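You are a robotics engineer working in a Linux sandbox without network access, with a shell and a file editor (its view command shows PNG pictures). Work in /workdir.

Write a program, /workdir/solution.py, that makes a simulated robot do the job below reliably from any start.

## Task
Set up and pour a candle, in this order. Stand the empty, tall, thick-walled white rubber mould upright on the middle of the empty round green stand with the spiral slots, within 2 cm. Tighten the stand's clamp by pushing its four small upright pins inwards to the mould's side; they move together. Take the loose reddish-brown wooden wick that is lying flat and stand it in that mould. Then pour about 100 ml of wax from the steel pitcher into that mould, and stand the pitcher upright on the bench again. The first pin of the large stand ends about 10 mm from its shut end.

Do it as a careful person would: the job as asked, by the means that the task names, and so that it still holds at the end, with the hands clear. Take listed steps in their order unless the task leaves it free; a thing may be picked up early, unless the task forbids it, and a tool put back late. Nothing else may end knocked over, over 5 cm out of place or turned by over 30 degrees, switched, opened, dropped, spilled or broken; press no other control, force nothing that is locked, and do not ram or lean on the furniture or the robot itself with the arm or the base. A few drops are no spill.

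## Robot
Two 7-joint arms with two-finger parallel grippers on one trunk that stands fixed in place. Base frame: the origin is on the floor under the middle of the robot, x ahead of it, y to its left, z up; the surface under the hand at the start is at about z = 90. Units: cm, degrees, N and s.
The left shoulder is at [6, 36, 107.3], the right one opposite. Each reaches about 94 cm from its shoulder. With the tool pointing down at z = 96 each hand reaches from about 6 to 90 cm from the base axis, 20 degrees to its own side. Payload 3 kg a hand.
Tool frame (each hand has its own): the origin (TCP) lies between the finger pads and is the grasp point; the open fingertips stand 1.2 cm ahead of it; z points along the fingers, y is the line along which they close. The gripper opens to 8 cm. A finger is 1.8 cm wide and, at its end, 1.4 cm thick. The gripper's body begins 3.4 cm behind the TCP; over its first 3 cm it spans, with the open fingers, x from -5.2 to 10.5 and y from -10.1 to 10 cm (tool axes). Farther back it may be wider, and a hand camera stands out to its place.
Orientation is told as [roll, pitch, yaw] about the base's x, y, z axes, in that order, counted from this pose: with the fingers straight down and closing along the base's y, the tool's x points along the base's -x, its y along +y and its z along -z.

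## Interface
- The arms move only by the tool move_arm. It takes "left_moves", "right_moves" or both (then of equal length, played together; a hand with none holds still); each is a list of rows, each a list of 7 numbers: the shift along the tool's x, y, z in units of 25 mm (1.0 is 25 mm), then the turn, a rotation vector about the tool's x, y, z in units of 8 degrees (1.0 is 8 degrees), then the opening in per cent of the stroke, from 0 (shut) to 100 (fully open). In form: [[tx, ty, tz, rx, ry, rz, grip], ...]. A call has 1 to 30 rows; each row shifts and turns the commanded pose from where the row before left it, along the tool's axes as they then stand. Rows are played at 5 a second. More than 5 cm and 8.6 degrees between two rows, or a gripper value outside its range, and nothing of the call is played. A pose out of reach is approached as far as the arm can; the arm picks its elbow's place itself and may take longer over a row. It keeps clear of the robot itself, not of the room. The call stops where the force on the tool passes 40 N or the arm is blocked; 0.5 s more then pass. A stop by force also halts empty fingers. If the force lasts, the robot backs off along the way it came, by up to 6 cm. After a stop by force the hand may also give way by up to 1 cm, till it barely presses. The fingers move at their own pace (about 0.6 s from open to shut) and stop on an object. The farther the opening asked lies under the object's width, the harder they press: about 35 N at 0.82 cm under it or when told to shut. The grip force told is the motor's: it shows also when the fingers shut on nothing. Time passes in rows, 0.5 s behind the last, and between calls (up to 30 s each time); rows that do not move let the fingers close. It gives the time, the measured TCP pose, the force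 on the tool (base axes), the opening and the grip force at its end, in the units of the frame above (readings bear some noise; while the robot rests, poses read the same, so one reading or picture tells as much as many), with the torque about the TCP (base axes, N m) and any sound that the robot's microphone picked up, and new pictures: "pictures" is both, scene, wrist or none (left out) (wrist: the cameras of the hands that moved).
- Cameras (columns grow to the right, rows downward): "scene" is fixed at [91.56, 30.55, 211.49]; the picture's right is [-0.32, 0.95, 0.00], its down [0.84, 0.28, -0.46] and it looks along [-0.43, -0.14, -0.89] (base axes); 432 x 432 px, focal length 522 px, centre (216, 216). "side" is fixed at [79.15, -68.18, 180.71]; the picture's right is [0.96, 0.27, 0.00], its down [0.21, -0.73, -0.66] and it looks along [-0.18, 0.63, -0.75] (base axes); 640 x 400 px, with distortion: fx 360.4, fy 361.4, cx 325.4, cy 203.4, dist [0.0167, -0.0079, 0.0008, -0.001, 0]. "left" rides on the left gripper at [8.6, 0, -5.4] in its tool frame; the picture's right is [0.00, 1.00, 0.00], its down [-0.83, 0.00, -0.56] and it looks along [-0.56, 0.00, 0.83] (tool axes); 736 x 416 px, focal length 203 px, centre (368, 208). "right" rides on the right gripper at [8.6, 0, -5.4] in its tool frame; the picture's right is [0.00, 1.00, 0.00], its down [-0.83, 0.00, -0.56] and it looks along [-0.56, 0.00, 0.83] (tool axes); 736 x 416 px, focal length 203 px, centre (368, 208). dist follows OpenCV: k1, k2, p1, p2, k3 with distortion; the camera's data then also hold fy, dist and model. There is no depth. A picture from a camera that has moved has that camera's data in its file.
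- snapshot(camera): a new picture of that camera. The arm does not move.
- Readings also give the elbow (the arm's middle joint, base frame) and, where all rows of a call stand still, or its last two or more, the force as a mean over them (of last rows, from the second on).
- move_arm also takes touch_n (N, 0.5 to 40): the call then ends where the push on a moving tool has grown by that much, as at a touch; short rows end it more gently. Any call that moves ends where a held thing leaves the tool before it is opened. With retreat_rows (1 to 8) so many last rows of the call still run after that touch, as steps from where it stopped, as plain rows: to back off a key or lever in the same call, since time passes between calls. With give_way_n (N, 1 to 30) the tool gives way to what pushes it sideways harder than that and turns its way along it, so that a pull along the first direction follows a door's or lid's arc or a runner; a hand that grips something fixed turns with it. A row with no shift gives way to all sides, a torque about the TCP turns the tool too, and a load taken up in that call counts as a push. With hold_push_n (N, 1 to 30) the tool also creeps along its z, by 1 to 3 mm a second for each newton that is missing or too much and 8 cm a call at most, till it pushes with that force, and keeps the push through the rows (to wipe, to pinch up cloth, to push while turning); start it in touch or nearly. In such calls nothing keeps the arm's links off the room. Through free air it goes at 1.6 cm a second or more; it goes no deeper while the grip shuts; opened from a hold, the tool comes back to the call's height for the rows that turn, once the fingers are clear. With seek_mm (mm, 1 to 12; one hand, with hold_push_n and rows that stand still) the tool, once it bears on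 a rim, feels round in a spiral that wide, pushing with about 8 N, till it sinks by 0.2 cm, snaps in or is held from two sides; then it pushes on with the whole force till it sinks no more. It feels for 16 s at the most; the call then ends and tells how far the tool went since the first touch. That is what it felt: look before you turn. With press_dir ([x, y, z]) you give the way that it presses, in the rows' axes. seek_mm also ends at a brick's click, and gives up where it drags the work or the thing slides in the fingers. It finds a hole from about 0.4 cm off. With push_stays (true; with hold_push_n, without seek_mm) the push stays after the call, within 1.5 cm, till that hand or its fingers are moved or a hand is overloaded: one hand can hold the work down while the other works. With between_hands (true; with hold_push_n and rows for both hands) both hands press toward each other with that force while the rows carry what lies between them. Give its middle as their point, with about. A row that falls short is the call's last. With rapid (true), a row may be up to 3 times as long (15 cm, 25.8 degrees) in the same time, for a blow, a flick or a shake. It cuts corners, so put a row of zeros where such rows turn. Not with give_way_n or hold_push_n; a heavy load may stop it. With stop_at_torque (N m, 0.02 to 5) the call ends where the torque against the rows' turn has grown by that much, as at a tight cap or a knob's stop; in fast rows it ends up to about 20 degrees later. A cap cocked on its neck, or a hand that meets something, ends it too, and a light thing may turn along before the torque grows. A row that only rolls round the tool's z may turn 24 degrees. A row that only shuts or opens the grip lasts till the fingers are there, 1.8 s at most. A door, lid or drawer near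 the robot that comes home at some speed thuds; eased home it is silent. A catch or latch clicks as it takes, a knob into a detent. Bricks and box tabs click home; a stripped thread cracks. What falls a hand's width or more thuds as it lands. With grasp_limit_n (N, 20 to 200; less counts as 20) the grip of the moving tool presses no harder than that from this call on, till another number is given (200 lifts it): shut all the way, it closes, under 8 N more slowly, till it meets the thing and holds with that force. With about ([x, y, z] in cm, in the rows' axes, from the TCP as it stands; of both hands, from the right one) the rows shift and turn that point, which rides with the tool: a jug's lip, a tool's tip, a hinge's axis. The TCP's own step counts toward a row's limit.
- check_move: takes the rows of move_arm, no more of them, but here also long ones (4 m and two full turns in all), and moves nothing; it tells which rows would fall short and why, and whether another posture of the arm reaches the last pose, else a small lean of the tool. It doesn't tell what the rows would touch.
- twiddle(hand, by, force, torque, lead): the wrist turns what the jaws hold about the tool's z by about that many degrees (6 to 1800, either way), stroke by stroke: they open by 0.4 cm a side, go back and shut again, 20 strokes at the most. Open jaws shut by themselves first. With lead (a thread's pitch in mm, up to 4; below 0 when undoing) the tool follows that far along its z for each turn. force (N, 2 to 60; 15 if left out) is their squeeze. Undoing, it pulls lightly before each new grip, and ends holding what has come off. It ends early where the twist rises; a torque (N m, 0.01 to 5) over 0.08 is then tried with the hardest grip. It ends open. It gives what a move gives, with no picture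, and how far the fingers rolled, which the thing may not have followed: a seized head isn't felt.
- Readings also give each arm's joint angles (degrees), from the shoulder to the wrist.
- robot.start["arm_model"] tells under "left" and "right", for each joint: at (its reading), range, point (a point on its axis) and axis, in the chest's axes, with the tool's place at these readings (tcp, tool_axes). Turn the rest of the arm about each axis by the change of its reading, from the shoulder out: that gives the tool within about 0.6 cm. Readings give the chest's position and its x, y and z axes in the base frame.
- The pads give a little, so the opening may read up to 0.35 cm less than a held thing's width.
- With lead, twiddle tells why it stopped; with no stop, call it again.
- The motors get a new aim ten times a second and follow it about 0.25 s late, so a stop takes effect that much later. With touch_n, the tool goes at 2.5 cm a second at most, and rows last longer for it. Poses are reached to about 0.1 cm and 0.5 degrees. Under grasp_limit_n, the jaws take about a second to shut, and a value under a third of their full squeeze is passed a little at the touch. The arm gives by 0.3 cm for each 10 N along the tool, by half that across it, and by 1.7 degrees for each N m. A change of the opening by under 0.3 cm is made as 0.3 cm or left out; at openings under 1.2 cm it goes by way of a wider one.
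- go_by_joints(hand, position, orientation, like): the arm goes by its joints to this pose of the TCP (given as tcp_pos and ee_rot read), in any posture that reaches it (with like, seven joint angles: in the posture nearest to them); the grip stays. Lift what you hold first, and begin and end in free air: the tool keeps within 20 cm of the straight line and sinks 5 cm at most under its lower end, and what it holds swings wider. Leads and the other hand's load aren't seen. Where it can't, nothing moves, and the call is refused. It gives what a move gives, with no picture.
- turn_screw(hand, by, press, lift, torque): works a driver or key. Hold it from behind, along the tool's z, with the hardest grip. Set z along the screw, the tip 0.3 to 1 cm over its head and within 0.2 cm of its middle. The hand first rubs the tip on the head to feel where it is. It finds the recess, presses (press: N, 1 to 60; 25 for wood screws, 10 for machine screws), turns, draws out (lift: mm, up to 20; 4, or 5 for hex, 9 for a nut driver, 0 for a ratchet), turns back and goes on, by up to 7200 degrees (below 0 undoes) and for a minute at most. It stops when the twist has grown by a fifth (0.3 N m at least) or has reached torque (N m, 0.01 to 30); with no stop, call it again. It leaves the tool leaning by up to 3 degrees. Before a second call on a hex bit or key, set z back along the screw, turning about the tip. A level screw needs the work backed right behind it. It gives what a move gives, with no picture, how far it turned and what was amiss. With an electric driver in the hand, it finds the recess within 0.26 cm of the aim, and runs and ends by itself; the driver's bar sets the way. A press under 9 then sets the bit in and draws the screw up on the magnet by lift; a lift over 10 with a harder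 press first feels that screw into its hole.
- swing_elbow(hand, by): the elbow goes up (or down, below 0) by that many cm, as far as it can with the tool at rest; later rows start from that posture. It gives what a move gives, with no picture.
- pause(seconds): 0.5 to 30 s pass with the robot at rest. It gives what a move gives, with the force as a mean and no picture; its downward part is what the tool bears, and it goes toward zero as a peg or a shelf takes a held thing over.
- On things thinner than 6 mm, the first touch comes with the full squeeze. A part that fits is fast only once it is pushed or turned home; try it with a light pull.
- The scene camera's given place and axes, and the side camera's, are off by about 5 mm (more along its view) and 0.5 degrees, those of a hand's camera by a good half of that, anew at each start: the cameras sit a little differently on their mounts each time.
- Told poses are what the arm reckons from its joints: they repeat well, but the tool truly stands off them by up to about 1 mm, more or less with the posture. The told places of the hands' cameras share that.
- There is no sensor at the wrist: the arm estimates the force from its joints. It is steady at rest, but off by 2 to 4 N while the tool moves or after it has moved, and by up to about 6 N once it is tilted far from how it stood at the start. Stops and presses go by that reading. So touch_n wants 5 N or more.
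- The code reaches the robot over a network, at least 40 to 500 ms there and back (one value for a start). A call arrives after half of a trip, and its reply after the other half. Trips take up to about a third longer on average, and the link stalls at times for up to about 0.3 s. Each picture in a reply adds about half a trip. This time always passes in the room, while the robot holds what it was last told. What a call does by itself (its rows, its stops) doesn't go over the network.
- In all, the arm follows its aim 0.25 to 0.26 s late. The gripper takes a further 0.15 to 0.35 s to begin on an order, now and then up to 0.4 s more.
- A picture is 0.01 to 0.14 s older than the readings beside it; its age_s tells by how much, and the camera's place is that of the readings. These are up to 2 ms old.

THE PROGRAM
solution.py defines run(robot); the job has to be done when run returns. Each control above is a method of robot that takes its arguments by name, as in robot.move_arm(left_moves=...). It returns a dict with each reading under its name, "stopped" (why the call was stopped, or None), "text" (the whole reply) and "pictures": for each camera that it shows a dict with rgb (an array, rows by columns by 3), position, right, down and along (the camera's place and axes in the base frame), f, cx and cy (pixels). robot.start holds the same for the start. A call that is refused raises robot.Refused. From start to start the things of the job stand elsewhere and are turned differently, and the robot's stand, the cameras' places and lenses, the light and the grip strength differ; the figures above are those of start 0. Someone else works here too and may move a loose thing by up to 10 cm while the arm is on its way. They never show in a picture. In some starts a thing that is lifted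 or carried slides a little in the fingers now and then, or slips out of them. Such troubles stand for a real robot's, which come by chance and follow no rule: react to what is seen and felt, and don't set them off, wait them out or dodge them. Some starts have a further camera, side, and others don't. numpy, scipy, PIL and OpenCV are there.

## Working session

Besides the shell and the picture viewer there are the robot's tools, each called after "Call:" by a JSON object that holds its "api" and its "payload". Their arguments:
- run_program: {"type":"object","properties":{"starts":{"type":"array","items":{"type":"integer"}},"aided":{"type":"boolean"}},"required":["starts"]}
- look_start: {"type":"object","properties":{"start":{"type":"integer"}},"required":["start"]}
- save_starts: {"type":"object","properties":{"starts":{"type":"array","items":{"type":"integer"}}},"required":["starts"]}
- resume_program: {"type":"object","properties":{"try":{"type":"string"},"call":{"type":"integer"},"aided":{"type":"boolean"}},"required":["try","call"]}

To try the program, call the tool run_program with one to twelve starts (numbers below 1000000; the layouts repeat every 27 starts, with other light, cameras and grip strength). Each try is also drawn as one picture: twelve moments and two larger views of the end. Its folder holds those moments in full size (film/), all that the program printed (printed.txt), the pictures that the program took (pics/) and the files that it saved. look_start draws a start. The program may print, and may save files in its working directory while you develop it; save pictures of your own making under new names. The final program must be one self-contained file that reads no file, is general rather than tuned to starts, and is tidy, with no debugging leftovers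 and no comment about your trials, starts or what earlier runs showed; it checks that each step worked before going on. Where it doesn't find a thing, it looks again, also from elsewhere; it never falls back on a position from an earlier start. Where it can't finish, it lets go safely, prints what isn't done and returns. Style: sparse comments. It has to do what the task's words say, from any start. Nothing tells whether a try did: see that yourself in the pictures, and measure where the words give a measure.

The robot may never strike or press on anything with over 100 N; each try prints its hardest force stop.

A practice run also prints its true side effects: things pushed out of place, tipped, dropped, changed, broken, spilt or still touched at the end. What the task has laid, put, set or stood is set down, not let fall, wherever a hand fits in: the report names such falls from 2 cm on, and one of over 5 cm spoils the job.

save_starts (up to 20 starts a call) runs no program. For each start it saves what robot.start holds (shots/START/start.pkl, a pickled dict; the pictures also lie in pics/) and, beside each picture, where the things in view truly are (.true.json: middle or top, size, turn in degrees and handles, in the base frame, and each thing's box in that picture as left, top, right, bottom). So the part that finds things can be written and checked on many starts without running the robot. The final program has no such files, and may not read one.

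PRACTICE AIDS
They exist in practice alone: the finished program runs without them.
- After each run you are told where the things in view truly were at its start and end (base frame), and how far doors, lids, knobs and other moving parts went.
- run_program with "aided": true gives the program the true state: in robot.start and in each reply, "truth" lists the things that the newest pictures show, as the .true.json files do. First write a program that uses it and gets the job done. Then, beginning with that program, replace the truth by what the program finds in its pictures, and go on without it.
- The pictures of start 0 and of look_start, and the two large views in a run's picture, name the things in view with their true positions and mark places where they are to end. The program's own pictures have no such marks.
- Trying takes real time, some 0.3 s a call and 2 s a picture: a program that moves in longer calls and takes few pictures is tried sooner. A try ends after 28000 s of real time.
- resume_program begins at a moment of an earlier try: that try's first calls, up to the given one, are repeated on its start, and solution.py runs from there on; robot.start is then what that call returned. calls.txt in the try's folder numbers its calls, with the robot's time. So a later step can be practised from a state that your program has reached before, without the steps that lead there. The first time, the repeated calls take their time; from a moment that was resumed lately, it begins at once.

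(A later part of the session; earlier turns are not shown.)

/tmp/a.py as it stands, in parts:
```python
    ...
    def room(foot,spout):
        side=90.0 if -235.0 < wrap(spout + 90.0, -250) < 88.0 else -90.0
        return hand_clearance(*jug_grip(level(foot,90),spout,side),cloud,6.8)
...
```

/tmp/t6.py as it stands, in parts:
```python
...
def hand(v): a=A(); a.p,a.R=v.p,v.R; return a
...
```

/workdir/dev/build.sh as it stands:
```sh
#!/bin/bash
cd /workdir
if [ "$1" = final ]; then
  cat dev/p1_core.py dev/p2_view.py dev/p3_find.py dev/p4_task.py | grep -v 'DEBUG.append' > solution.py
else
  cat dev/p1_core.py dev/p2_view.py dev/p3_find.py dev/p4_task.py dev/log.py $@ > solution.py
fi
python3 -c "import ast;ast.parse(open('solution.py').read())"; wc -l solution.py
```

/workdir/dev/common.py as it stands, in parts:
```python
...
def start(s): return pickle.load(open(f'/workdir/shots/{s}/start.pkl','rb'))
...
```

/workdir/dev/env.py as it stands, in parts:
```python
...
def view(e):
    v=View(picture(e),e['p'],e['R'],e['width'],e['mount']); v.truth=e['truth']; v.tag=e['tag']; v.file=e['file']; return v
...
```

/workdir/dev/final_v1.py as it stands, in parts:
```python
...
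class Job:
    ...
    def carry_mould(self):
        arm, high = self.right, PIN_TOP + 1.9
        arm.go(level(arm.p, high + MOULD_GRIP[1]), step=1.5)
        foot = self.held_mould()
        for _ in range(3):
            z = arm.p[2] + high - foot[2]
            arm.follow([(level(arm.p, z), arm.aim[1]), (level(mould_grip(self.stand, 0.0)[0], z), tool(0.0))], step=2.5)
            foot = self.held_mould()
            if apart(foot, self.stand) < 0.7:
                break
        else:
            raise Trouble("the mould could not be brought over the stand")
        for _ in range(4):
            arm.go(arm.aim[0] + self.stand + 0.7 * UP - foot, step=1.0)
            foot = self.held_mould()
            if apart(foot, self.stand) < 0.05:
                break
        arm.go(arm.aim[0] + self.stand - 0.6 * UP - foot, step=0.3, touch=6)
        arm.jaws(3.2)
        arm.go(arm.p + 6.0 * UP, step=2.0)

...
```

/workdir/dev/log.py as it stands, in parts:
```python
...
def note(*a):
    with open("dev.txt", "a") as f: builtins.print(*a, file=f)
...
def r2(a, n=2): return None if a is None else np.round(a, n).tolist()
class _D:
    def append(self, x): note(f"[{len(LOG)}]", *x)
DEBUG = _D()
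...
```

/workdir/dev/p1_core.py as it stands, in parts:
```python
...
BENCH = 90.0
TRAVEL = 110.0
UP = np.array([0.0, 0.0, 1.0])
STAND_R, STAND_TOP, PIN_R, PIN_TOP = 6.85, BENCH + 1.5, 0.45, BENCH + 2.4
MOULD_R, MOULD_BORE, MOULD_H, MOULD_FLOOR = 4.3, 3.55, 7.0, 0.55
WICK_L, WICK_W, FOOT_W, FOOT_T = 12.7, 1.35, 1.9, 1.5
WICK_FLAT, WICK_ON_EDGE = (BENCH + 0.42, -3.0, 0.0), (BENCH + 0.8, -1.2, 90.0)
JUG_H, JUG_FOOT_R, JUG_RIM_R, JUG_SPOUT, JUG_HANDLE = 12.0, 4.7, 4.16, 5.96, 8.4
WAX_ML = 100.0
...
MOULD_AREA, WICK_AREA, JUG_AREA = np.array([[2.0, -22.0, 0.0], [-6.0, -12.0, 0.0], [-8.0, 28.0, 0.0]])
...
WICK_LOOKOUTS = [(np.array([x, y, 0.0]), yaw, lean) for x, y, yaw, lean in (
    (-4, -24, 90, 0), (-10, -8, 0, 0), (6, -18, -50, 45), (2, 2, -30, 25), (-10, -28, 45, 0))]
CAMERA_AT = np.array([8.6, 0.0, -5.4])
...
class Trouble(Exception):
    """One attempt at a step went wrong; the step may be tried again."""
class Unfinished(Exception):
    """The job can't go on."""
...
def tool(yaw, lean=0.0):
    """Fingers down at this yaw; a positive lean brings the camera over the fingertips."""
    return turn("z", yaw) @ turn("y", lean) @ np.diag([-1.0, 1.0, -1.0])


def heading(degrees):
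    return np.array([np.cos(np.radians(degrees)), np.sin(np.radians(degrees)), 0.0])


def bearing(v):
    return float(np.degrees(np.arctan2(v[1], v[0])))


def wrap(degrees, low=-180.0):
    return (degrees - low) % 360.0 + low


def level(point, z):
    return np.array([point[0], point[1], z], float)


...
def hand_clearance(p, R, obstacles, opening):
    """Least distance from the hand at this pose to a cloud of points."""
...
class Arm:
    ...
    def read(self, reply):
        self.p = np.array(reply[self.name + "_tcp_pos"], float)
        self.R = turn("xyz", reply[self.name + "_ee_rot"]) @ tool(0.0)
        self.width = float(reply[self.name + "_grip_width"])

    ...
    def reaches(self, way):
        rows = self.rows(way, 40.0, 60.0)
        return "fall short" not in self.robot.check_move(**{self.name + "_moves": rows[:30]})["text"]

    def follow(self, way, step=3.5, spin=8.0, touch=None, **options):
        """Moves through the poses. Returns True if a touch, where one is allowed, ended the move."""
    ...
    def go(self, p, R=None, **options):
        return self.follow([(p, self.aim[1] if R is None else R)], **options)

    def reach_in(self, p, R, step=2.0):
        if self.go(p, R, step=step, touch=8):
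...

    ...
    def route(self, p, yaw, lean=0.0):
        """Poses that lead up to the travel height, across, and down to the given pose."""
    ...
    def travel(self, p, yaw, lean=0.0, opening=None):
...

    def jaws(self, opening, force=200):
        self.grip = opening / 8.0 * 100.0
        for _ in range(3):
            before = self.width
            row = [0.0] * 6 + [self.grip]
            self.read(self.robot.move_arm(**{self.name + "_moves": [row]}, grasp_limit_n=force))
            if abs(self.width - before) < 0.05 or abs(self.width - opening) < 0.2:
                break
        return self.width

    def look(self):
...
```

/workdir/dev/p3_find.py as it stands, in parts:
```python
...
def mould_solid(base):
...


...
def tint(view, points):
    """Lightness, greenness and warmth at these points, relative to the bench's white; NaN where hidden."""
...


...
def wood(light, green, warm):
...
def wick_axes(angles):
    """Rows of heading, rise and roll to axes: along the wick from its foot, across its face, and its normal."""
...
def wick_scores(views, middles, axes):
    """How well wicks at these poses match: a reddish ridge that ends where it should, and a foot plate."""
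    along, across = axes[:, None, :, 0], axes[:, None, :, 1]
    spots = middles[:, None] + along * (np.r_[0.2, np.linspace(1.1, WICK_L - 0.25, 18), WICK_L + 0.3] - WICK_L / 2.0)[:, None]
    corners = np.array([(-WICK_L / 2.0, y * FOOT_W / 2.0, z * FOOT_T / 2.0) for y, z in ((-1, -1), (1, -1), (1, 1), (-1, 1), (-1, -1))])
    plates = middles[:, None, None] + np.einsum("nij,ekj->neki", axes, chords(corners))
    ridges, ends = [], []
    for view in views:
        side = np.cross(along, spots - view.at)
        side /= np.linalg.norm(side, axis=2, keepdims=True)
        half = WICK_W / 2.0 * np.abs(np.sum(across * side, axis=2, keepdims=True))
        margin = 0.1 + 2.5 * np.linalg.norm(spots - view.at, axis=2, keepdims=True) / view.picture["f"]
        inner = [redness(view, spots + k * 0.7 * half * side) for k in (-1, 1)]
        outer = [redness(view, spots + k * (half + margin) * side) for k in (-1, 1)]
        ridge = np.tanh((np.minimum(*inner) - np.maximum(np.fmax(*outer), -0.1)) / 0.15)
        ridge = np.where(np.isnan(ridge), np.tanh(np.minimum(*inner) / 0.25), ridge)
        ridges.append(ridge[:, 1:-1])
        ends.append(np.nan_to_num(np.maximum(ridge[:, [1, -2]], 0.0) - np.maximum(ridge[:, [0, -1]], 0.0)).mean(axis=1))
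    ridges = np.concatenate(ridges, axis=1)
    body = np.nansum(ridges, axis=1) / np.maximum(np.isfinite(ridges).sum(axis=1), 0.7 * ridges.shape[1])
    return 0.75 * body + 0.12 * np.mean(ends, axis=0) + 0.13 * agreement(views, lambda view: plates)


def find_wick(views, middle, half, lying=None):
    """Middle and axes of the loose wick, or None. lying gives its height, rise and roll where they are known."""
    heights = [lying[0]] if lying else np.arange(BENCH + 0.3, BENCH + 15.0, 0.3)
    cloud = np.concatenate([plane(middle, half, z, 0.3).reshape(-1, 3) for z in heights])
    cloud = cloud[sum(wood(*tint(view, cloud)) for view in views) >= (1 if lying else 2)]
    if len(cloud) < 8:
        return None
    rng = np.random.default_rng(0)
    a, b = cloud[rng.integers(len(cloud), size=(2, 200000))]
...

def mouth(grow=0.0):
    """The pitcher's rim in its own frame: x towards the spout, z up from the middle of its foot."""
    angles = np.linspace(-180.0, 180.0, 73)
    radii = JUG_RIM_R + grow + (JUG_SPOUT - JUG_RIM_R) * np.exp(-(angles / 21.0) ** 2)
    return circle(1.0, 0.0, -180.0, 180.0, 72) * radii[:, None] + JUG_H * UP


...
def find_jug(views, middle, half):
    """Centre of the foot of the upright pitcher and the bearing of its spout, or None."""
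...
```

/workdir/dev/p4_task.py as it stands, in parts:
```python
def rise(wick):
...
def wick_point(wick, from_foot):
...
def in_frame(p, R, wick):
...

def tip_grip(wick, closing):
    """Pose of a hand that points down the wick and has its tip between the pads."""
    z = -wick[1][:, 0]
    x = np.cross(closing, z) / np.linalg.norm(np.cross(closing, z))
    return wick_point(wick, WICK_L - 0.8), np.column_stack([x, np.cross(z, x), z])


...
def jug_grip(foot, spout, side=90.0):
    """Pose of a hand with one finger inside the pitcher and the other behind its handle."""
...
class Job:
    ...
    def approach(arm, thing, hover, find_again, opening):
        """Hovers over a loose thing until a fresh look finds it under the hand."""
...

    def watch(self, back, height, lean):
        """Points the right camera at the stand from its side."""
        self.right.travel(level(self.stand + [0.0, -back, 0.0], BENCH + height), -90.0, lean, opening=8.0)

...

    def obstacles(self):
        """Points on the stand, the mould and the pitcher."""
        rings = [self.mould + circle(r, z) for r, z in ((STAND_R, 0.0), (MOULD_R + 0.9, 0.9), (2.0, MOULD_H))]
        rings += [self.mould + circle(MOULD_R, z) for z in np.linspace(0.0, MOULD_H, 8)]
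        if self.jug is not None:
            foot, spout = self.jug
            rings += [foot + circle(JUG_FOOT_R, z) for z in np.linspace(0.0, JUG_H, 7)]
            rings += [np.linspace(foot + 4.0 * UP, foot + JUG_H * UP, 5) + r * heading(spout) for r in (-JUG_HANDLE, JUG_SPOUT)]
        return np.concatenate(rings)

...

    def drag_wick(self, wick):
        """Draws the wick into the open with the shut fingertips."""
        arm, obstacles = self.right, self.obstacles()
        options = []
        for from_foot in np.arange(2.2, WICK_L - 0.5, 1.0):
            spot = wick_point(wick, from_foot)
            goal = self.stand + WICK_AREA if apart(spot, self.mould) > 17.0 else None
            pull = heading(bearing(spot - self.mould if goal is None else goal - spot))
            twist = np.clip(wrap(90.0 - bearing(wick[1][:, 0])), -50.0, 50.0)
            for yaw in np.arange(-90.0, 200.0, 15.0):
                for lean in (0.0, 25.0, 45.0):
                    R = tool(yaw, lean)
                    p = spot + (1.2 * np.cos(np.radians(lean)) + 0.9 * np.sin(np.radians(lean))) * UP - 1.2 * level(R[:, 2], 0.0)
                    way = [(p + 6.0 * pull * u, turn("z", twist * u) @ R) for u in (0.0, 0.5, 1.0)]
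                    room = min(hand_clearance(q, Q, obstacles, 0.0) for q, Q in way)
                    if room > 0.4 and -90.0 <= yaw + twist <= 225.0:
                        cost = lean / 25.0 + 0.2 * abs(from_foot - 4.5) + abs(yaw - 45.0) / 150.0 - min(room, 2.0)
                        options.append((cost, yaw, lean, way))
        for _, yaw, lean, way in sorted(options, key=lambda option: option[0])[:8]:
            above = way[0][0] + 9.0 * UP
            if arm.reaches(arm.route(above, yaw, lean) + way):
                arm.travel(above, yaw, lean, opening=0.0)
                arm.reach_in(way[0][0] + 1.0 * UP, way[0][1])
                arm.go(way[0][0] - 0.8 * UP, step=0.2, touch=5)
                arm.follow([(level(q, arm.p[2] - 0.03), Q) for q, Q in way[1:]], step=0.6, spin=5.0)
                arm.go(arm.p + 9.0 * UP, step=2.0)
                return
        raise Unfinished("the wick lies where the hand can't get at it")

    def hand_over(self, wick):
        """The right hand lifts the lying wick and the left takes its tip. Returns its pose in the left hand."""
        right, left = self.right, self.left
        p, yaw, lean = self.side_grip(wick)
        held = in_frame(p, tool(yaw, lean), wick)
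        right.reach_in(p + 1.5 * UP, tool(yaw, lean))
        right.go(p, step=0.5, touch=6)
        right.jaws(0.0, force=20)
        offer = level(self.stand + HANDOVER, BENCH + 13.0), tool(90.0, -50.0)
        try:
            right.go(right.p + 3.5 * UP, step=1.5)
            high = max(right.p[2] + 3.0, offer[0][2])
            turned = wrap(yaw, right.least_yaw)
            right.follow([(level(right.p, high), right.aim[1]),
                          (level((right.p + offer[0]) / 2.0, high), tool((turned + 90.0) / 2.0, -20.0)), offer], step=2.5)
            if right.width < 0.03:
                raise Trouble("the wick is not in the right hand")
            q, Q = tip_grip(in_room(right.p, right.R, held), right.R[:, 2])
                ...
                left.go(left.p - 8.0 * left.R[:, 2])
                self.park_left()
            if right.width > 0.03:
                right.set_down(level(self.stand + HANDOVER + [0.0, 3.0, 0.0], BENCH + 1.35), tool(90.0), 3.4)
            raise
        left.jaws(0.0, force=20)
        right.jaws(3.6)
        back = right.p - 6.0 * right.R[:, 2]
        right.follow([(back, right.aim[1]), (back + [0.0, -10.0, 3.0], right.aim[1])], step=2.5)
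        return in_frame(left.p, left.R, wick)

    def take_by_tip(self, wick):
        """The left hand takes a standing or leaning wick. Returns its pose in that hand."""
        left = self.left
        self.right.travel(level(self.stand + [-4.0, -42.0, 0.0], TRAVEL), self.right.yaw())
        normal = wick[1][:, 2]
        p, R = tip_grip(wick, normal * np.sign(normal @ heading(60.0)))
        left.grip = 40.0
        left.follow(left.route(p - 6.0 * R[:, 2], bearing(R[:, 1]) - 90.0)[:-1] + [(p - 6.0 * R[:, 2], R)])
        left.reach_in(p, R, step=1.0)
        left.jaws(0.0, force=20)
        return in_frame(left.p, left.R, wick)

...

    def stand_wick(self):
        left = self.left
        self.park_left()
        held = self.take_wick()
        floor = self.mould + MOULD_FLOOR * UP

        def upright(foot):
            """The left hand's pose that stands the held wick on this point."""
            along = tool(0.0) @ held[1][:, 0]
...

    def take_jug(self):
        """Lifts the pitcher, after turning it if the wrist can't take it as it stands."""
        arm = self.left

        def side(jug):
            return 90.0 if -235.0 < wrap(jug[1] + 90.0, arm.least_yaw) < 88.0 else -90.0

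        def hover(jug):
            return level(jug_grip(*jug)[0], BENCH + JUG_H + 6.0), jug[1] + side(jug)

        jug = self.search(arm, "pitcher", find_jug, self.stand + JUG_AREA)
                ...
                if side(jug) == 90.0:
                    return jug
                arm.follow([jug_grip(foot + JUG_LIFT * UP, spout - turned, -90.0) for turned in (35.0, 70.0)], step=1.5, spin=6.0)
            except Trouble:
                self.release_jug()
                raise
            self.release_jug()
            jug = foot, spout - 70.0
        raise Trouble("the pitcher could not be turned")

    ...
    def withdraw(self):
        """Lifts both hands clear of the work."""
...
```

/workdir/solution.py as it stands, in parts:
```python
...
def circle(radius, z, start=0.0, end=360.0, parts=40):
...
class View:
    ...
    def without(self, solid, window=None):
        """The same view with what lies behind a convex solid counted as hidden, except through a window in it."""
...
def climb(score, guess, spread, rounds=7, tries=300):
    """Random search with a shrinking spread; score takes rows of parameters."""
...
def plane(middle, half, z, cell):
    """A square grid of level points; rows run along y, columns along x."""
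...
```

```bash
cd /workdir; cp -r dev /tmp/dev_ctx5; python3 - <<'E'
import re
def sub(f,a,b):
    s=open(f).read(); assert s.count(a)==1,(f,a,s.count(a)); open(f,'w').write(s.replace(a,b))
P1,P3,P4='dev/p1_core.py','dev/p3_find.py','dev/p4_task.py'
sub(P1,"WICK_FLAT, WICK_ON_EDGE = (BENCH + 0.42, -3.0, 0.0), (BENCH + 0.8, -1.2, 90.0)\n","FLAT_WICK_Z, FLAT_WICK_RISE = BENCH + 0.42, -3.0\n")
sub(P1,'''def bearing(v):''','''def unit(v):
    return v / np.linalg.norm(v, axis=-1, keepdims=True)


def bearing(v):''')
s=open(P3).read()
a=s.index('def find_wick('); b=s.index('def mouth(')
s=s[:a]+'''def find_wick(views, middle, half, flat=False):
    """Middle and axes of the loose wick, or None. Unless it lies flat, it has to show in two views."""
    heights = [FLAT_WICK_Z] if flat else np.arange(BENCH + 0.3, BENCH + 15.0, 0.3)
    cloud = np.concatenate([plane(middle, half, z, 0.3).reshape(-1, 3) for z in heights])
    cloud = cloud[sum(wood(*tint(view, cloud)) for view in views) >= (1 if flat else 2)]
    if len(cloud) < 8:
        return None
    rng = np.random.default_rng(0)
    a, b = cloud[rng.integers(len(cloud), size=(2, 200000))]
    pairs = np.flatnonzero(np.abs(np.linalg.norm(b - a, axis=1) - 7.0) < 4.5)[:5000 if flat else 20000]
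    if not len(pairs):
        return None
    along = unit((b - a)[pairs])
    trials = np.c_[(a + b)[pairs] / 2.0 + along * rng.normal(0.0, 2.0, (len(pairs), 1)),
                   np.degrees(np.arctan2(along[:, 1], along[:, 0])), np.degrees(np.arcsin(along[:, 2])),
                   rng.uniform(-90.0, 90.0, len(pairs))]
    if flat:
        trials[:, 4:] = FLAT_WICK_RISE, 0.0

    def score(x):
        on_its_tip = x[:, 4] < -20.0
        return wick_scores(views, x[:, :3], wick_axes(x[:, 3:])) - 0.2 * on_its_tip

    spread = np.array([0.6, 0.6, 0.0, 4.0, 0.0, 0.0] if flat else [0.6, 0.6, 0.6, 4.0, 4.0, 30.0])
    x, _ = climb(score, trials[score(trials).argmax()], spread)
    other = np.r_[x[:3], x[3] + 180.0, x[4] if flat else -x[4], -x[5]]
    other[:2] += 0.7 * wick_axes(x[3:])[:2, 0]
    results = [climb(score, guess, spread * 0.6) for guess in (x, other)]
    x, best = max(results, key=lambda result: result[1])
    DEBUG.append(("wick", r2(x, 1), [round(r[1], 2) for r in results]))
    return (x[:3], wick_axes(x[3:])) if best > (0.6 if flat else 0.3) else None


'''+s[b:]
s=s.replace('''        side = np.cross(along, spots - view.at)
        side /= np.linalg.norm(side, axis=2, keepdims=True)
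''','''        side = unit(np.cross(along, spots - view.at))
''')
open(P3,'w').write(s)

sub(P4,'''def tip_grip(wick, closing):
    """Pose of a hand that points down the wick and has its tip between the pads."""
    z = -wick[1][:, 0]
    x = np.cross(closing, z) / np.linalg.norm(np.cross(closing, z))
    return wick_point(wick, WICK_L - 0.8), np.column_stack([x, np.cross(z, x), z])
''','''def tip_grip(wick, closing, downward=0.0):
    """Pose of a hand that has the wick's tip between its pads and points down the wick, or more downward."""
    z = -unit(wick[1][:, 0] + downward * UP)
    x = unit(np.cross(closing, z))
    return wick_point(wick, WICK_L - 0.8), np.column_stack([x, np.cross(z, x), z])


def pinched(arm, wick):
    """Pose of the wick in a hand whose pads have centred it and turned it flat or edgewise."""
    middle, axes = in_frame(arm.p, arm.R, wick)
    along, closing = unit(axes[:, 0] * [1, 0, 1]), np.array([0.0, 1.0, 0.0])
    across = closing if arm.width > WICK_W / 2.0 else np.cross(along, closing)
    return middle * [1, 0, 1], np.column_stack([along, across, np.cross(along, across)])
''')
s=open(P4).read()
a=s.index('    def obstacles(self)'); b=s.index('    def drag_wick(')
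s=s[:a]+'''    def mould_points(self):
        """Points on the stand, the mould, and the wick once it stands there."""
        rings = [circle(STAND_R, 0.0), circle(MOULD_R + 0.9, 0.9), circle(2.0, MOULD_H)]
        rings += [circle(MOULD_R, z) for z in np.linspace(0.0, MOULD_H, 8)]
        if self.wick is not None:
            rings += [wick_point(self.wick, s) - self.mould + circle(WICK_W / 2.0, 0.0) for s in np.linspace(6.0, WICK_L, 8)]
        return self.mould + np.concatenate(rings)

    def obstacles(self):
        """Those points, and points on the pitcher."""
        if self.jug is None:
            return self.mould_points()
        foot, spout = self.jug
        body = [circle(JUG_FOOT_R, z) for z in np.linspace(0.0, JUG_H, 7)]
        ends = [np.linspace(4.0 * UP, JUG_H * UP, 5) + r * heading(spout) for r in (-JUG_HANDLE, JUG_SPOUT)]
        return np.concatenate([self.mould_points(), foot + np.concatenate(body + ends)])

    def past_mould(self, view):
        return view.without(mould_solid(self.mould), self.mould + circle(MOULD_BORE, MOULD_H))

    def find_flat_wick(self):
        """Finds the wick if it lies flat, and hovers over its foot if there is room for a grip."""
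        def hover(wick):
            return level(wick_point(wick, 2.5), BENCH + 10.0), bearing(wick[1][:, 0])

        def find(view, near):
            return find_wick([self.past_mould(view)], near[0], 18.0, flat=True)

        middle = self.stand + WICK_AREA
        self.right.travel(level(middle + [0.0, -8.0, 0.0], BENCH + 20.0), 90.0, opening=8.0)
        wick = find(self.right.look(), [middle])
        return self.approach(self.right, wick, hover, find, 3.4) if wick and self.side_grip(wick) else wick

    def find_fallen_wick(self):
        """Finds the wick however it lies, leans or stands, from several sides and then from close above."""
        arm, views = self.right, [self.past_mould(self.left.look())]
        for i, (shift, yaw, lean) in enumerate(WICK_LOOKOUTS):
            place = (level(self.stand + shift, BENCH + 22.0), yaw, lean)
            if arm.reaches(arm.route(*place)):
                arm.travel(*place, opening=8.0)
                views.append(self.past_mould(arm.look()))
            wick = find_wick(views, self.stand + WICK_AREA, 24.0) if i >= 2 else None
            if wick is not None:
                break
        else:
            raise Unfinished("the wick was not found")
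        foot, tip = wick_point(wick, 0.0), wick_point(wick, WICK_L)
        for height in (max(tip[2] + 4.0, BENCH + 11.0), BENCH + 17.0):
            place = level(foot - tool(-60.0, 25.0) @ CAMERA_AT, height)
            if hand_clearance(place, tool(-60.0, 25.0), self.obstacles(), 8.0) > 1.0:
                arm.travel(place, -60.0, 25.0)
                break
        return find_wick(views + [self.past_mould(arm.look())], wick[0], 9.0) or wick

    def side_grip(self, wick):
        """Place, yaw and lean of the right hand for a grip near the wick's foot, or None if there is no room."""
        arm, yaw, lean = self.right, bearing(wick[1][:, 0]), -rise(wick) * (abs(rise(wick)) > 8.0)
        R = tool(yaw, lean)
        for from_foot in (2.5, 1.9, 3.3):
            p = wick_point(wick, from_foot) - 0.75 * R[:, 2]
            p = level(p, max(p[2], BENCH + 1.35))
            if hand_clearance(p, R, self.obstacles(), 3.4) > 0.4 and arm.reaches(arm.route(p, yaw, lean)):
                return p, yaw, lean
        return None

'''+s[b:]
a=s.index('    def take_by_tip('); b=s.index('    def stand_wick(')
s=s[:a]+'''    def top_grip(self, wick):
        """Pose of the left hand for a grip on the raised tip of the wick, or None if there is no room."""
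        closing = wick[1][:, 2] if rise(wick) > 78.0 else np.cross(UP, wick[1][:, 0])
        grip = tip_grip(wick, closing * np.sign(closing @ heading(40.0)), downward=1.0)
        return grip if rise(wick) > 25.0 and hand_clearance(*grip, self.obstacles(), 3.2) > 0.2 else None

    def take_by_tip(self, wick):
        """The left hand takes a standing or leaning wick. Returns its pose in that hand."""
        left, (p, R) = self.left, self.top_grip(wick)
        self.park_right()
        left.grip = 40.0
        left.follow(left.route(p - 6.0 * R[:, 2], bearing(R[:, 1]) - 90.0)[:-1] + [(p - 6.0 * R[:, 2], R)])
        left.reach_in(p, R, step=1.0)
        left.jaws(0.0, force=20)
        return pinched(left, wick)

    def take_wick(self):
        for _ in range(5):
            wick = None if self.wick_disturbed else self.find_flat_wick()
            hovering, self.wick_disturbed = wick is not None, True
            wick = wick or self.find_fallen_wick()
            if self.top_grip(wick):
                return self.take_by_tip(wick)
            grip = self.side_grip(wick)
            if grip:
                if not hovering:
                    self.right.travel(grip[0] + 8.0 * UP, *grip[1:], opening=3.4)
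                return self.hand_over(wick, *grip)
            self.drag_wick(wick)
        raise Unfinished("the wick could not be brought into the open")

'''+s[b:]
open(P4,'w').write(s)
sub(P4,'''    def hand_over(self, wick):''','''    def hand_over(self, wick, p, yaw, lean):''')
sub(P4,'''        p, yaw, lean = self.side_grip(wick)
        held = in_frame(p, tool(yaw, lean), wick)
''','')
sub(P4,'''        right.jaws(0.0, force=20)
        offer''','''        right.jaws(0.0, force=20)
        held = pinched(right, wick)
        offer''')
sub(P4,'''        right.follow([(back, right.aim[1]), (back + [0.0, -10.0, 3.0], right.aim[1])], step=2.5)
        return in_frame(left.p, left.R, wick)''','''        right.follow([(back, right.aim[1]), (back + [0.0, -10.0, 3.0], right.aim[1])], step=2.5)
        return pinched(left, wick)''')
sub(P4,'''            self.right.travel(level(self.stand + [-4.0, -42.0, 0.0], TRAVEL), self.right.yaw())
''','''            self.park_right()
''')
sub(P4,'''    def watch(self''','''    def park_right(self):
        self.right.travel(level(self.stand + [-4.0, -42.0, 0.0], TRAVEL), self.right.yaw())

    def watch(self''')
sub(P4,'''    def take_jug(self):
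        """Lifts the pitcher, after turning it if the wrist can't take it as it stands."""
''','''    def draw_jug_clear(self, foot, spout):
        """Pinches the pitcher's rim on its far side and slides it away from the mould."""
        arm, away = self.left, bearing(foot - self.mould)
        places = [spout + side * offset for side in (-1.0, 1.0) for offset in (55.0, 90.0, 125.0)]
        at = min(places, key=lambda place: abs(wrap(place - away)))
        yaw = wrap(2.0 * (at + 90.0), -300.0) / 2.0
        p = foot + JUG_RIM_R * heading(at) + (JUG_H - 0.5) * UP
        arm.travel(p + 5.0 * UP, yaw, opening=2.6)
        arm.reach_in(p, tool(yaw))
        shift = 6.0 * heading(np.clip(wrap(away, -90.0), 90.0, 115.0))
        arm.jaws(0.0)
        arm.go(p + shift, step=0.8)
        arm.jaws(2.6)
        arm.go(arm.p + 5.0 * UP)
        return foot + shift, spout

    def take_jug(self):
        """Lifts the pitcher, after moving or turning it if the hand can't take it as it stands."""
''')
sub(P4,'''        for _ in range(3):
            jug = self.approach(arm, jug, hover, lambda view, jug: find_jug([view], jug[0], 17.0), 6.8)
            foot, spout = self.jug = jug
            p, R = jug_grip(foot, spout, side(jug))
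''','''        for _ in range(4):
            jug = self.approach(arm, jug, hover, lambda view, jug: find_jug([view], jug[0], 17.0), 6.8)
            foot, spout = self.jug = jug
            p, R = jug_grip(foot, spout, side(jug))
            if hand_clearance(p, R, self.mould_points(), 6.8) < 1.0:
                jug = self.draw_jug_clear(foot, spout)
                continue
''')
sub(P4,'raise Trouble("the pitcher could not be turned")','raise Trouble("the pitcher could not be brought within the hand\'s grasp")')
E
cat > dev/fault.py <<'E'

import os
PLAN = dict(FAULTS)
RNG = [None]
_follow2, _read = Arm.follow, Arm.read
def _truth(robot, name):
    for cam in ("scene", "right", "left"):
        for t in robot.snapshot(camera=cam).get("truth", []):
            if t["name"] == name and "centre" in t: return t["centre"], t.get("yaw"), t.get("tilt")
def _ff(self, way, step=3.5, spin=8.0, touch=None, **k):
    if RNG[0] is None: RNG[0] = np.random.default_rng(int(abs(self.robot.start["right_tcp_pos"][0]) * 100) + SEED)
    f = sys._getframe(1); names = []
    while f: names.append(f.f_code.co_name); f = f.f_back
    kind = None
    if self.grip == 0 and not touch and "set_down" not in names and not sys.exc_info()[0]:
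        if "hand_over" in names and self.name == "right": kind = "wick_right"
        elif names[0] == "stand_wick" and self.name == "left": kind = "wick_left"
        elif "carry_mould" in names: kind = "mould"
        elif "carry_jug" in names: kind = "jug"
    rows = self.rows(way, step, spin)
    if kind and PLAN.get(kind, 0) > 0 and len(rows) > 2 and RNG[0].random() < CHANCE.get(kind, 1):
        PLAN[kind] -= 1
        n = int(RNG[0].integers(1, len(rows) + 1)); w = self.width
        opened = [r[:6] + [min((w + 1.2) / 8 * 100, 100)] for r in (rows[n:n + 4] + [[0.0] * 7] * 4)[:4]]
        rest = rows[n + 4:] + [[0.0] * 7] * 3 if kind == "wick_left" else [[0.0] * 7] * 3
        if kind in ("mould", "jug"): opened = [[0.0] * 6 + [min((w + 0.8) / 8 * 100, 100)]] * 3; rest = []
        seq = rows[:n] + opened + rest
        while seq: self.read(self.robot.move_arm(**{self.name + "_moves": seq[:30]})); seq = seq[30:]
        if kind in ("mould", "jug"): self.read(self.robot.move_arm(**{self.name + "_moves": [[0.0] * 7] * 4}))
        self.aim = (self.p, self.R)
        note("FAULT", kind, f"{n}/{len(rows)}", _truth(self.robot, {"w": "spare wooden wick", "m": "spare candle mould", "j": "steel pouring pitcher"}[kind[0]]), "width", self.width)
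        if kind != "wick_left": raise Trouble("injected slip")
        return False
    return _follow2(self, way, step, spin, touch, **k)
Arm.follow = _ff
def _attempt(self, step):
    if step.__name__ in SKIP: return
    for self.mishaps in range(10):
        try: return step()
        except (Trouble, self.robot.Refused) as trouble:
            note("PRINT again:", trouble); self.withdraw()
    raise Unfinished("10 times")
Job.attempt = _attempt
for _n in ("drag_wick", "take_by_tip", "hand_over"):
    def _w(self, wick, *a, _n=_n, _o=getattr(Job, _n)):
        note("PRINT", _n, r2(wick[0], 1), r2(wick[1][:, 0]), "true", _truth(self.robot, "spare wooden wick")); return _o(self, wick, *a)
    setattr(Job, _n, _w)
E
cat > /tmp/cfg.py <<'E'
FAULTS=dict(wick_right=2, wick_left=4); CHANCE=dict(wick_right=0.3); SEED=0; SKIP=("pour","check_result")
E
dev/build.sh /tmp/cfg.py dev/fault.py; python3 -m pyflakes solution.py 2>&1 | head
```

```text
1414 solution.py
python3.13: No module named pyflakes
```

Call:
{"api": "run_program", "payload": {"starts": [20,21,22], "aided": true}}

```text
start 20: the program ran to its end; ended at 439 s after 251 calls; force stops 0; side effects: none; picture: runs/024_start20/film.png
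truly, at the start (base frame, cm): spare candle mould middle [58.4, -13.5, 93.5], turned -96.0 degrees; large centring stand top [55.0, 5.0, 91.5], turned -95.0 degrees; first pin of the large stand middle [55.0, -0.7, 91.9], slid to -0.5 (shut -0.6, open 1.9); spare wooden wick middle [45.0, -2.6, 90.4], turned 0.0 degrees; steel pouring pitcher middle [46.8, 30.8, 96.0], turned -91.0 degrees; bench casting area top [73.5, 5.0, 90.0], turned -90.0 degrees; third pin of the large stand middle [55.0, 10.6, 91.9], slid to -0.5 (shut -0.6, open 1.9); thank-you card middle [65.5, 32.5, 90.0], turned -96.0 degrees; fourth pin of the large stand middle [49.4, 5.0, 91.9], slid to -0.5 (shut -0.6, open 1.9); large stand spiral plate middle [55.0, 4.9, 91.2], turned to -14.0 degrees (shut -14.0, open 51.0); small flat lid mould middle [72.3, 17.0, 90.5], turned -90.0 degrees; large centring stand middle [55.0, 5.0, 90.4], turned -90.0 degrees; small candle middle [78.8, 24.7, 93.3], turned 10.0 degrees; ink pad middle [64.9, 45.5, 90.7], turned -90.0 degrees; ink pad lid middle [72.2, 45.5, 90.3], turned to 180.0 degrees (shut 0.0, open 180.0); flat pot lid middle [71.8, 5.5, 90.3], turned -90.0 degrees
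truly, at the end (base frame, cm): spare candle mould middle [55.0, 5.3, 95.0], turned 19.0 degrees; large centring stand top [55.0, 5.3, 91.5], turned -69.0 degrees; first pin of the large stand middle [55.0, 0.6, 91.9], slid to 0.44 (shut -0.6, open 1.9); spare wooden wick middle [55.1, 5.5, 98.4], turned -180.0 degrees; steel pouring pitcher middle [46.8, 30.8, 96.0], turned -91.0 degrees; bench casting area top [73.5, 5.0, 90.0], turned -90.0 degrees; fourth pin of the large stand middle [50.3, 5.3, 91.9], slid to 0.44 (shut -0.6, open 1.9); second pin of the large stand middle [59.7, 5.3, 91.9], slid to 0.44 (shut -0.6, open 1.9); large stand spiral plate middle [55.1, 5.2, 91.2], turned to 12.1 degrees (shut -14.0, open 51.0); large centring stand middle [55.0, 5.3, 90.4], turned -90.0 degrees; flat pot lid middle [71.8, 5.5, 90.3], turned -90.0 degrees; flat disc casting middle [75.2, -5.9, 91.2], turned -90.0 degrees; large flat lid mould middle [75.2, -5.9, 90.7], turned -90.0 degrees; small flat lid mould middle [72.3, 17.0, 90.5], turned -90.0 degrees; knobbed disc casting middle [80.6, 8.2, 92.2], turned -66.0 degrees; small finned lid mould middle [80.6, 8.2, 91.7], turned -66.0 degrees
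truly, parts that move: first pin of the large stand slides from -6 (shut) to 19 (open) mm: -5 at the start, -5 to 4.4 on the way, 4.4 at the end; third pin of the large stand slides from -6 (shut) to 19 (open) mm: -5 at the start, -5 to 4.4 on the way, 4.4 at the end; fourth pin of the large stand slides from -6 (shut) to 19 (open) mm: -5 at the start, -5 to 4.4 on the way, 4.4 at the end; large stand spiral plate turns from -14 (shut) to 51 (open) degrees: -14 at the start, -14 to 12.1 on the way, 12.1 at the end; ink pad lid turns from 0 (shut) to 180 (open) degrees: 180 at the start, 180 to 180 on the way, 180 at the end; second pin of the large stand slides from -6 (shut) to 19 (open) mm: -5 at the start, -5 to 4.4 on the way, 4.4 at the end; vibrating plate slides from -2 (shut) to 5 (open) mm: 0 at the start, 0 to 0 on the way, 0 at the end; vibrator switch turns from 0 (shut) to 50 (open) degrees: -0 at the start, -0 to -0 on the way, -0 at the end
Done; about 0 ml poured.

start 21: the program ran to its end; ended at 657 s after 389 calls; force stops 0; side effects: spare wick was dropped, not set down; picture: runs/024_start21/film.png
truly, at the start (base frame, cm): spare candle mould middle [66.7, -26.4, 93.5], turned -86.0 degrees; large centring stand top [55.0, 0.0, 91.5], turned -95.0 degrees; first pin of the large stand middle [55.0, -5.6, 91.9], slid to -0.5 (shut -0.6, open 1.9); spare wooden wick middle [45.0, -7.6, 90.4], turned 0.0 degrees; steel pouring pitcher middle [38.2, 35.3, 96.0], turned 100.0 degrees; bench casting area top [73.5, 0.0, 90.0], turned -90.0 degrees; third pin of the large stand middle [55.0, 5.6, 91.9], slid to -0.5 (shut -0.6, open 1.9); second pin of the large stand middle [60.6, 0.0, 91.9], slid to -0.5 (shut -0.6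, open 1.9); small flat lid mould middle [72.3, 12.0, 90.5], turned -90.0 degrees; small candle middle [78.8, 19.7, 93.3], turned 10.0 degrees; large stand spiral plate middle [55.0, -0.1, 91.2], turned to -14.0 degrees (shut -14.0, open 51.0); large centring stand middle [55.0, 0.0, 90.4], turned -90.0 degrees; fourth pin of the large stand middle [49.4, 0.0, 91.9], slid to -0.5 (shut -0.6, open 1.9); flat pot lid middle [71.8, 0.5, 90.3], turned -90.0 degrees; knobbed disc casting middle [80.6, 3.2, 92.2], turned -65.0 degrees; thank-you card middle [65.5, 27.5, 90.0], turned -96.0 degrees
truly, at the end (base frame, cm): spare candle mould middle [55.1, 0.4, 95.0], turned 28.0 degrees; large centring stand top [55.0, 0.5, 91.5], turned -69.0 degrees; spare wooden wick middle [61.1, -13.5, 90.8], turned -9.0 degrees; steel pouring pitcher middle [38.2, 35.3, 96.0], turned 100.0 degrees; bench casting area top [73.5, 0.0, 90.0], turned -90.0 degrees; fourth pin of the large stand middle [50.3, 0.5, 91.9], slid to 0.43 (shut -0.6, open 1.9); large stand spiral plate middle [55.1, 0.4, 91.2], turned to 12.0 degrees (shut -14.0, open 51.0); large centring stand middle [55.0, 0.5, 90.4], turned -90.0 degrees; vibrator switch middle [62.5, -57.0, 92.9], turned to -0.0 degrees (shut 0.0, open 50.0); vibrating plate middle [72.0, -56.0, 98.9], slid to 0.0 (shut -0.2, open 0.5); vibration dial middle [62.7, -62.2, 93.4], turned to 0.0 degrees (shut 0.0, open 120.0); vibrating table middle [72.0, -56.0, 93.5], turned -90.0 degrees; flat disc casting middle [75.2, -10.9, 91.2], turned -90.0 degrees; large flat lid mould middle [75.2, -10.9, 90.7], turned -90.0 degrees; flat pot lid middle [71.8, 0.5, 90.3], turned -90.0 degrees; large finned lid mould middle [84.3, -21.7, 92.0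], turned -98.0 degrees
truly, parts that move: first pin of the large stand slides from -6 (shut) to 19 (open) mm: -5 at the start, -5 to 4.3 on the way, 4.3 at the end; third pin of the large stand slides from -6 (shut) to 19 (open) mm: -5 at the start, -5 to 4.3 on the way, 4.3 at the end; second pin of the large stand slides from -6 (shut) to 19 (open) mm: -5 at the start, -5 to 4.3 on the way, 4.3 at the end; large stand spiral plate turns from -14 (shut) to 51 (open) degrees: -14 at the start, -14 to 12 on the way, 12 at the end; fourth pin of the large stand slides from -6 (shut) to 19 (open) mm: -5 at the start, -5 to 4.3 on the way, 4.3 at the end; ink pad lid turns from 0 (shut) to 180 (open) degrees: 180 at the start, 180 to 180 on the way, 180 at the end; vibrator switch turns from 0 (shut) to 50 (open) degrees: -0 at the start, -0 to -0 on the way, -0 at the end; vibrating plate slides from -2 (shut) to 5 (open) mm: 0 at the start, 0 to 0 on the way, 0 at the end
Stopped, because 10 times. Not done: standing the wick in the mould; pouring and putting the pitcher back; the last check.

start 22: the program ran to its end; ended at 391 s after 199 calls; force stops 0; side effects: none; picture: runs/024_start22/film.png
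truly, at the start (base frame, cm): spare candle mould middle [59.0, -22.0, 93.5], turned -90.0 degrees; large centring stand top [55.0, 0.0, 91.5], turned -95.0 degrees; first pin of the large stand middle [55.0, -5.6, 91.9], slid to -0.5 (shut -0.6, open 1.9); spare wooden wick middle [45.0, -7.6, 90.4], turned 0.0 degrees; steel pouring pitcher middle [39.2, 10.7, 96.0], turned 100.0 degrees; bench casting area top [73.5, 0.0, 90.0], turned -90.0 degrees; third pin of the large stand middle [55.0, 5.6, 91.9], slid to -0.5 (shut -0.6, open 1.9); thank-you card middle [65.5, 27.5, 90.0], turned -96.0 degrees; second pin of the large stand middle [60.6, 0.0, 91.9], slid to -0.5 (shut -0.6, open 1.9); large stand spiral plate middle [55.0, -0.1, 91.2], turned to -14.0 degrees (shut -14.0, open 51.0); fourth pin of the large stand middle [49.4, 0.0, 91.9], slid to -0.5 (shut -0.6, open 1.9); small flat lid mould middle [72.3, 12.0, 90.5], turned -90.0 degrees; large centring stand middle [55.0, 0.0, 90.4], turned -90.0 degrees; small candle middle [78.8, 19.7, 93.3], turned 10.0 degrees; flat pot lid middle [71.8, 0.5, 90.3], turned -90.0 degrees; ink pad middle [64.9, 40.5, 90.7], turned -90.0 degrees
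truly, at the end (base frame, cm): spare candle mould middle [55.0, 0.3, 95.0], turned 22.0 degrees; large centring stand top [55.0, 0.3, 91.5], turned -71.0 degrees; first pin of the large stand middle [55.0, -4.5, 91.9], slid to 0.38 (shut -0.6, open 1.9); spare wooden wick middle [55.0, 0.0, 98.5], turned 0.0 degrees; steel pouring pitcher middle [39.2, 10.7, 96.0], turned 100.0 degrees; bench casting area top [73.5, 0.0, 90.0], turned -90.0 degrees; second pin of the large stand middle [59.8, 0.3, 91.9], slid to 0.38 (shut -0.6, open 1.9); fourth pin of the large stand middle [50.2, 0.3, 91.9], slid to 0.38 (shut -0.6, open 1.9); large stand spiral plate middle [55.1, 0.3, 91.2], turned to 10.5 degrees (shut -14.0, open 51.0); large centring stand middle [55.0, 0.3, 90.4], turned -90.0 degrees; flat pot lid middle [71.8, 0.5, 90.3], turned -90.0 degrees; flat disc casting middle [75.2, -10.9, 91.2], turned -90.0 degrees; large flat lid mould middle [75.2, -10.9, 90.7], turned -90.0 degrees; small flat lid mould middle [72.3, 12.0, 90.5], turned -90.0 degrees; knobbed disc casting middle [80.6, 3.2, 92.2], turned -65.0 degrees; small finned lid mould middle [80.6, 3.2, 91.7], turned -65.0 degrees
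truly, parts that move: first pin of the large stand slides from -6 (shut) to 19 (open) mm: -5 at the start, -5 to 3.8 on the way, 3.8 at the end; third pin of the large stand slides from -6 (shut) to 19 (open) mm: -5 at the start, -5 to 3.8 on the way, 3.8 at the end; second pin of the large stand slides from -6 (shut) to 19 (open) mm: -5 at the start, -5 to 3.8 on the way, 3.8 at the end; large stand spiral plate turns from -14 (shut) to 51 (open) degrees: -14 at the start, -14 to 10.5 on the way, 10.5 at the end; fourth pin of the large stand slides from -6 (shut) to 19 (open) mm: -5 at the start, -5 to 3.8 on the way, 3.8 at the end; ink pad lid turns from 0 (shut) to 180 (open) degrees: 180 at the start, 180 to 180 on the way, 180 at the end; vibrating plate slides from -2 (shut) to 5 (open) mm: 0 at the start, 0 to 0 on the way, 0 at the end; vibrator switch turns from 0 (shut) to 50 (open) degrees: -0 at the start, -0 to -0 on the way, -0 at the end
Done; about 0 ml poured.
```

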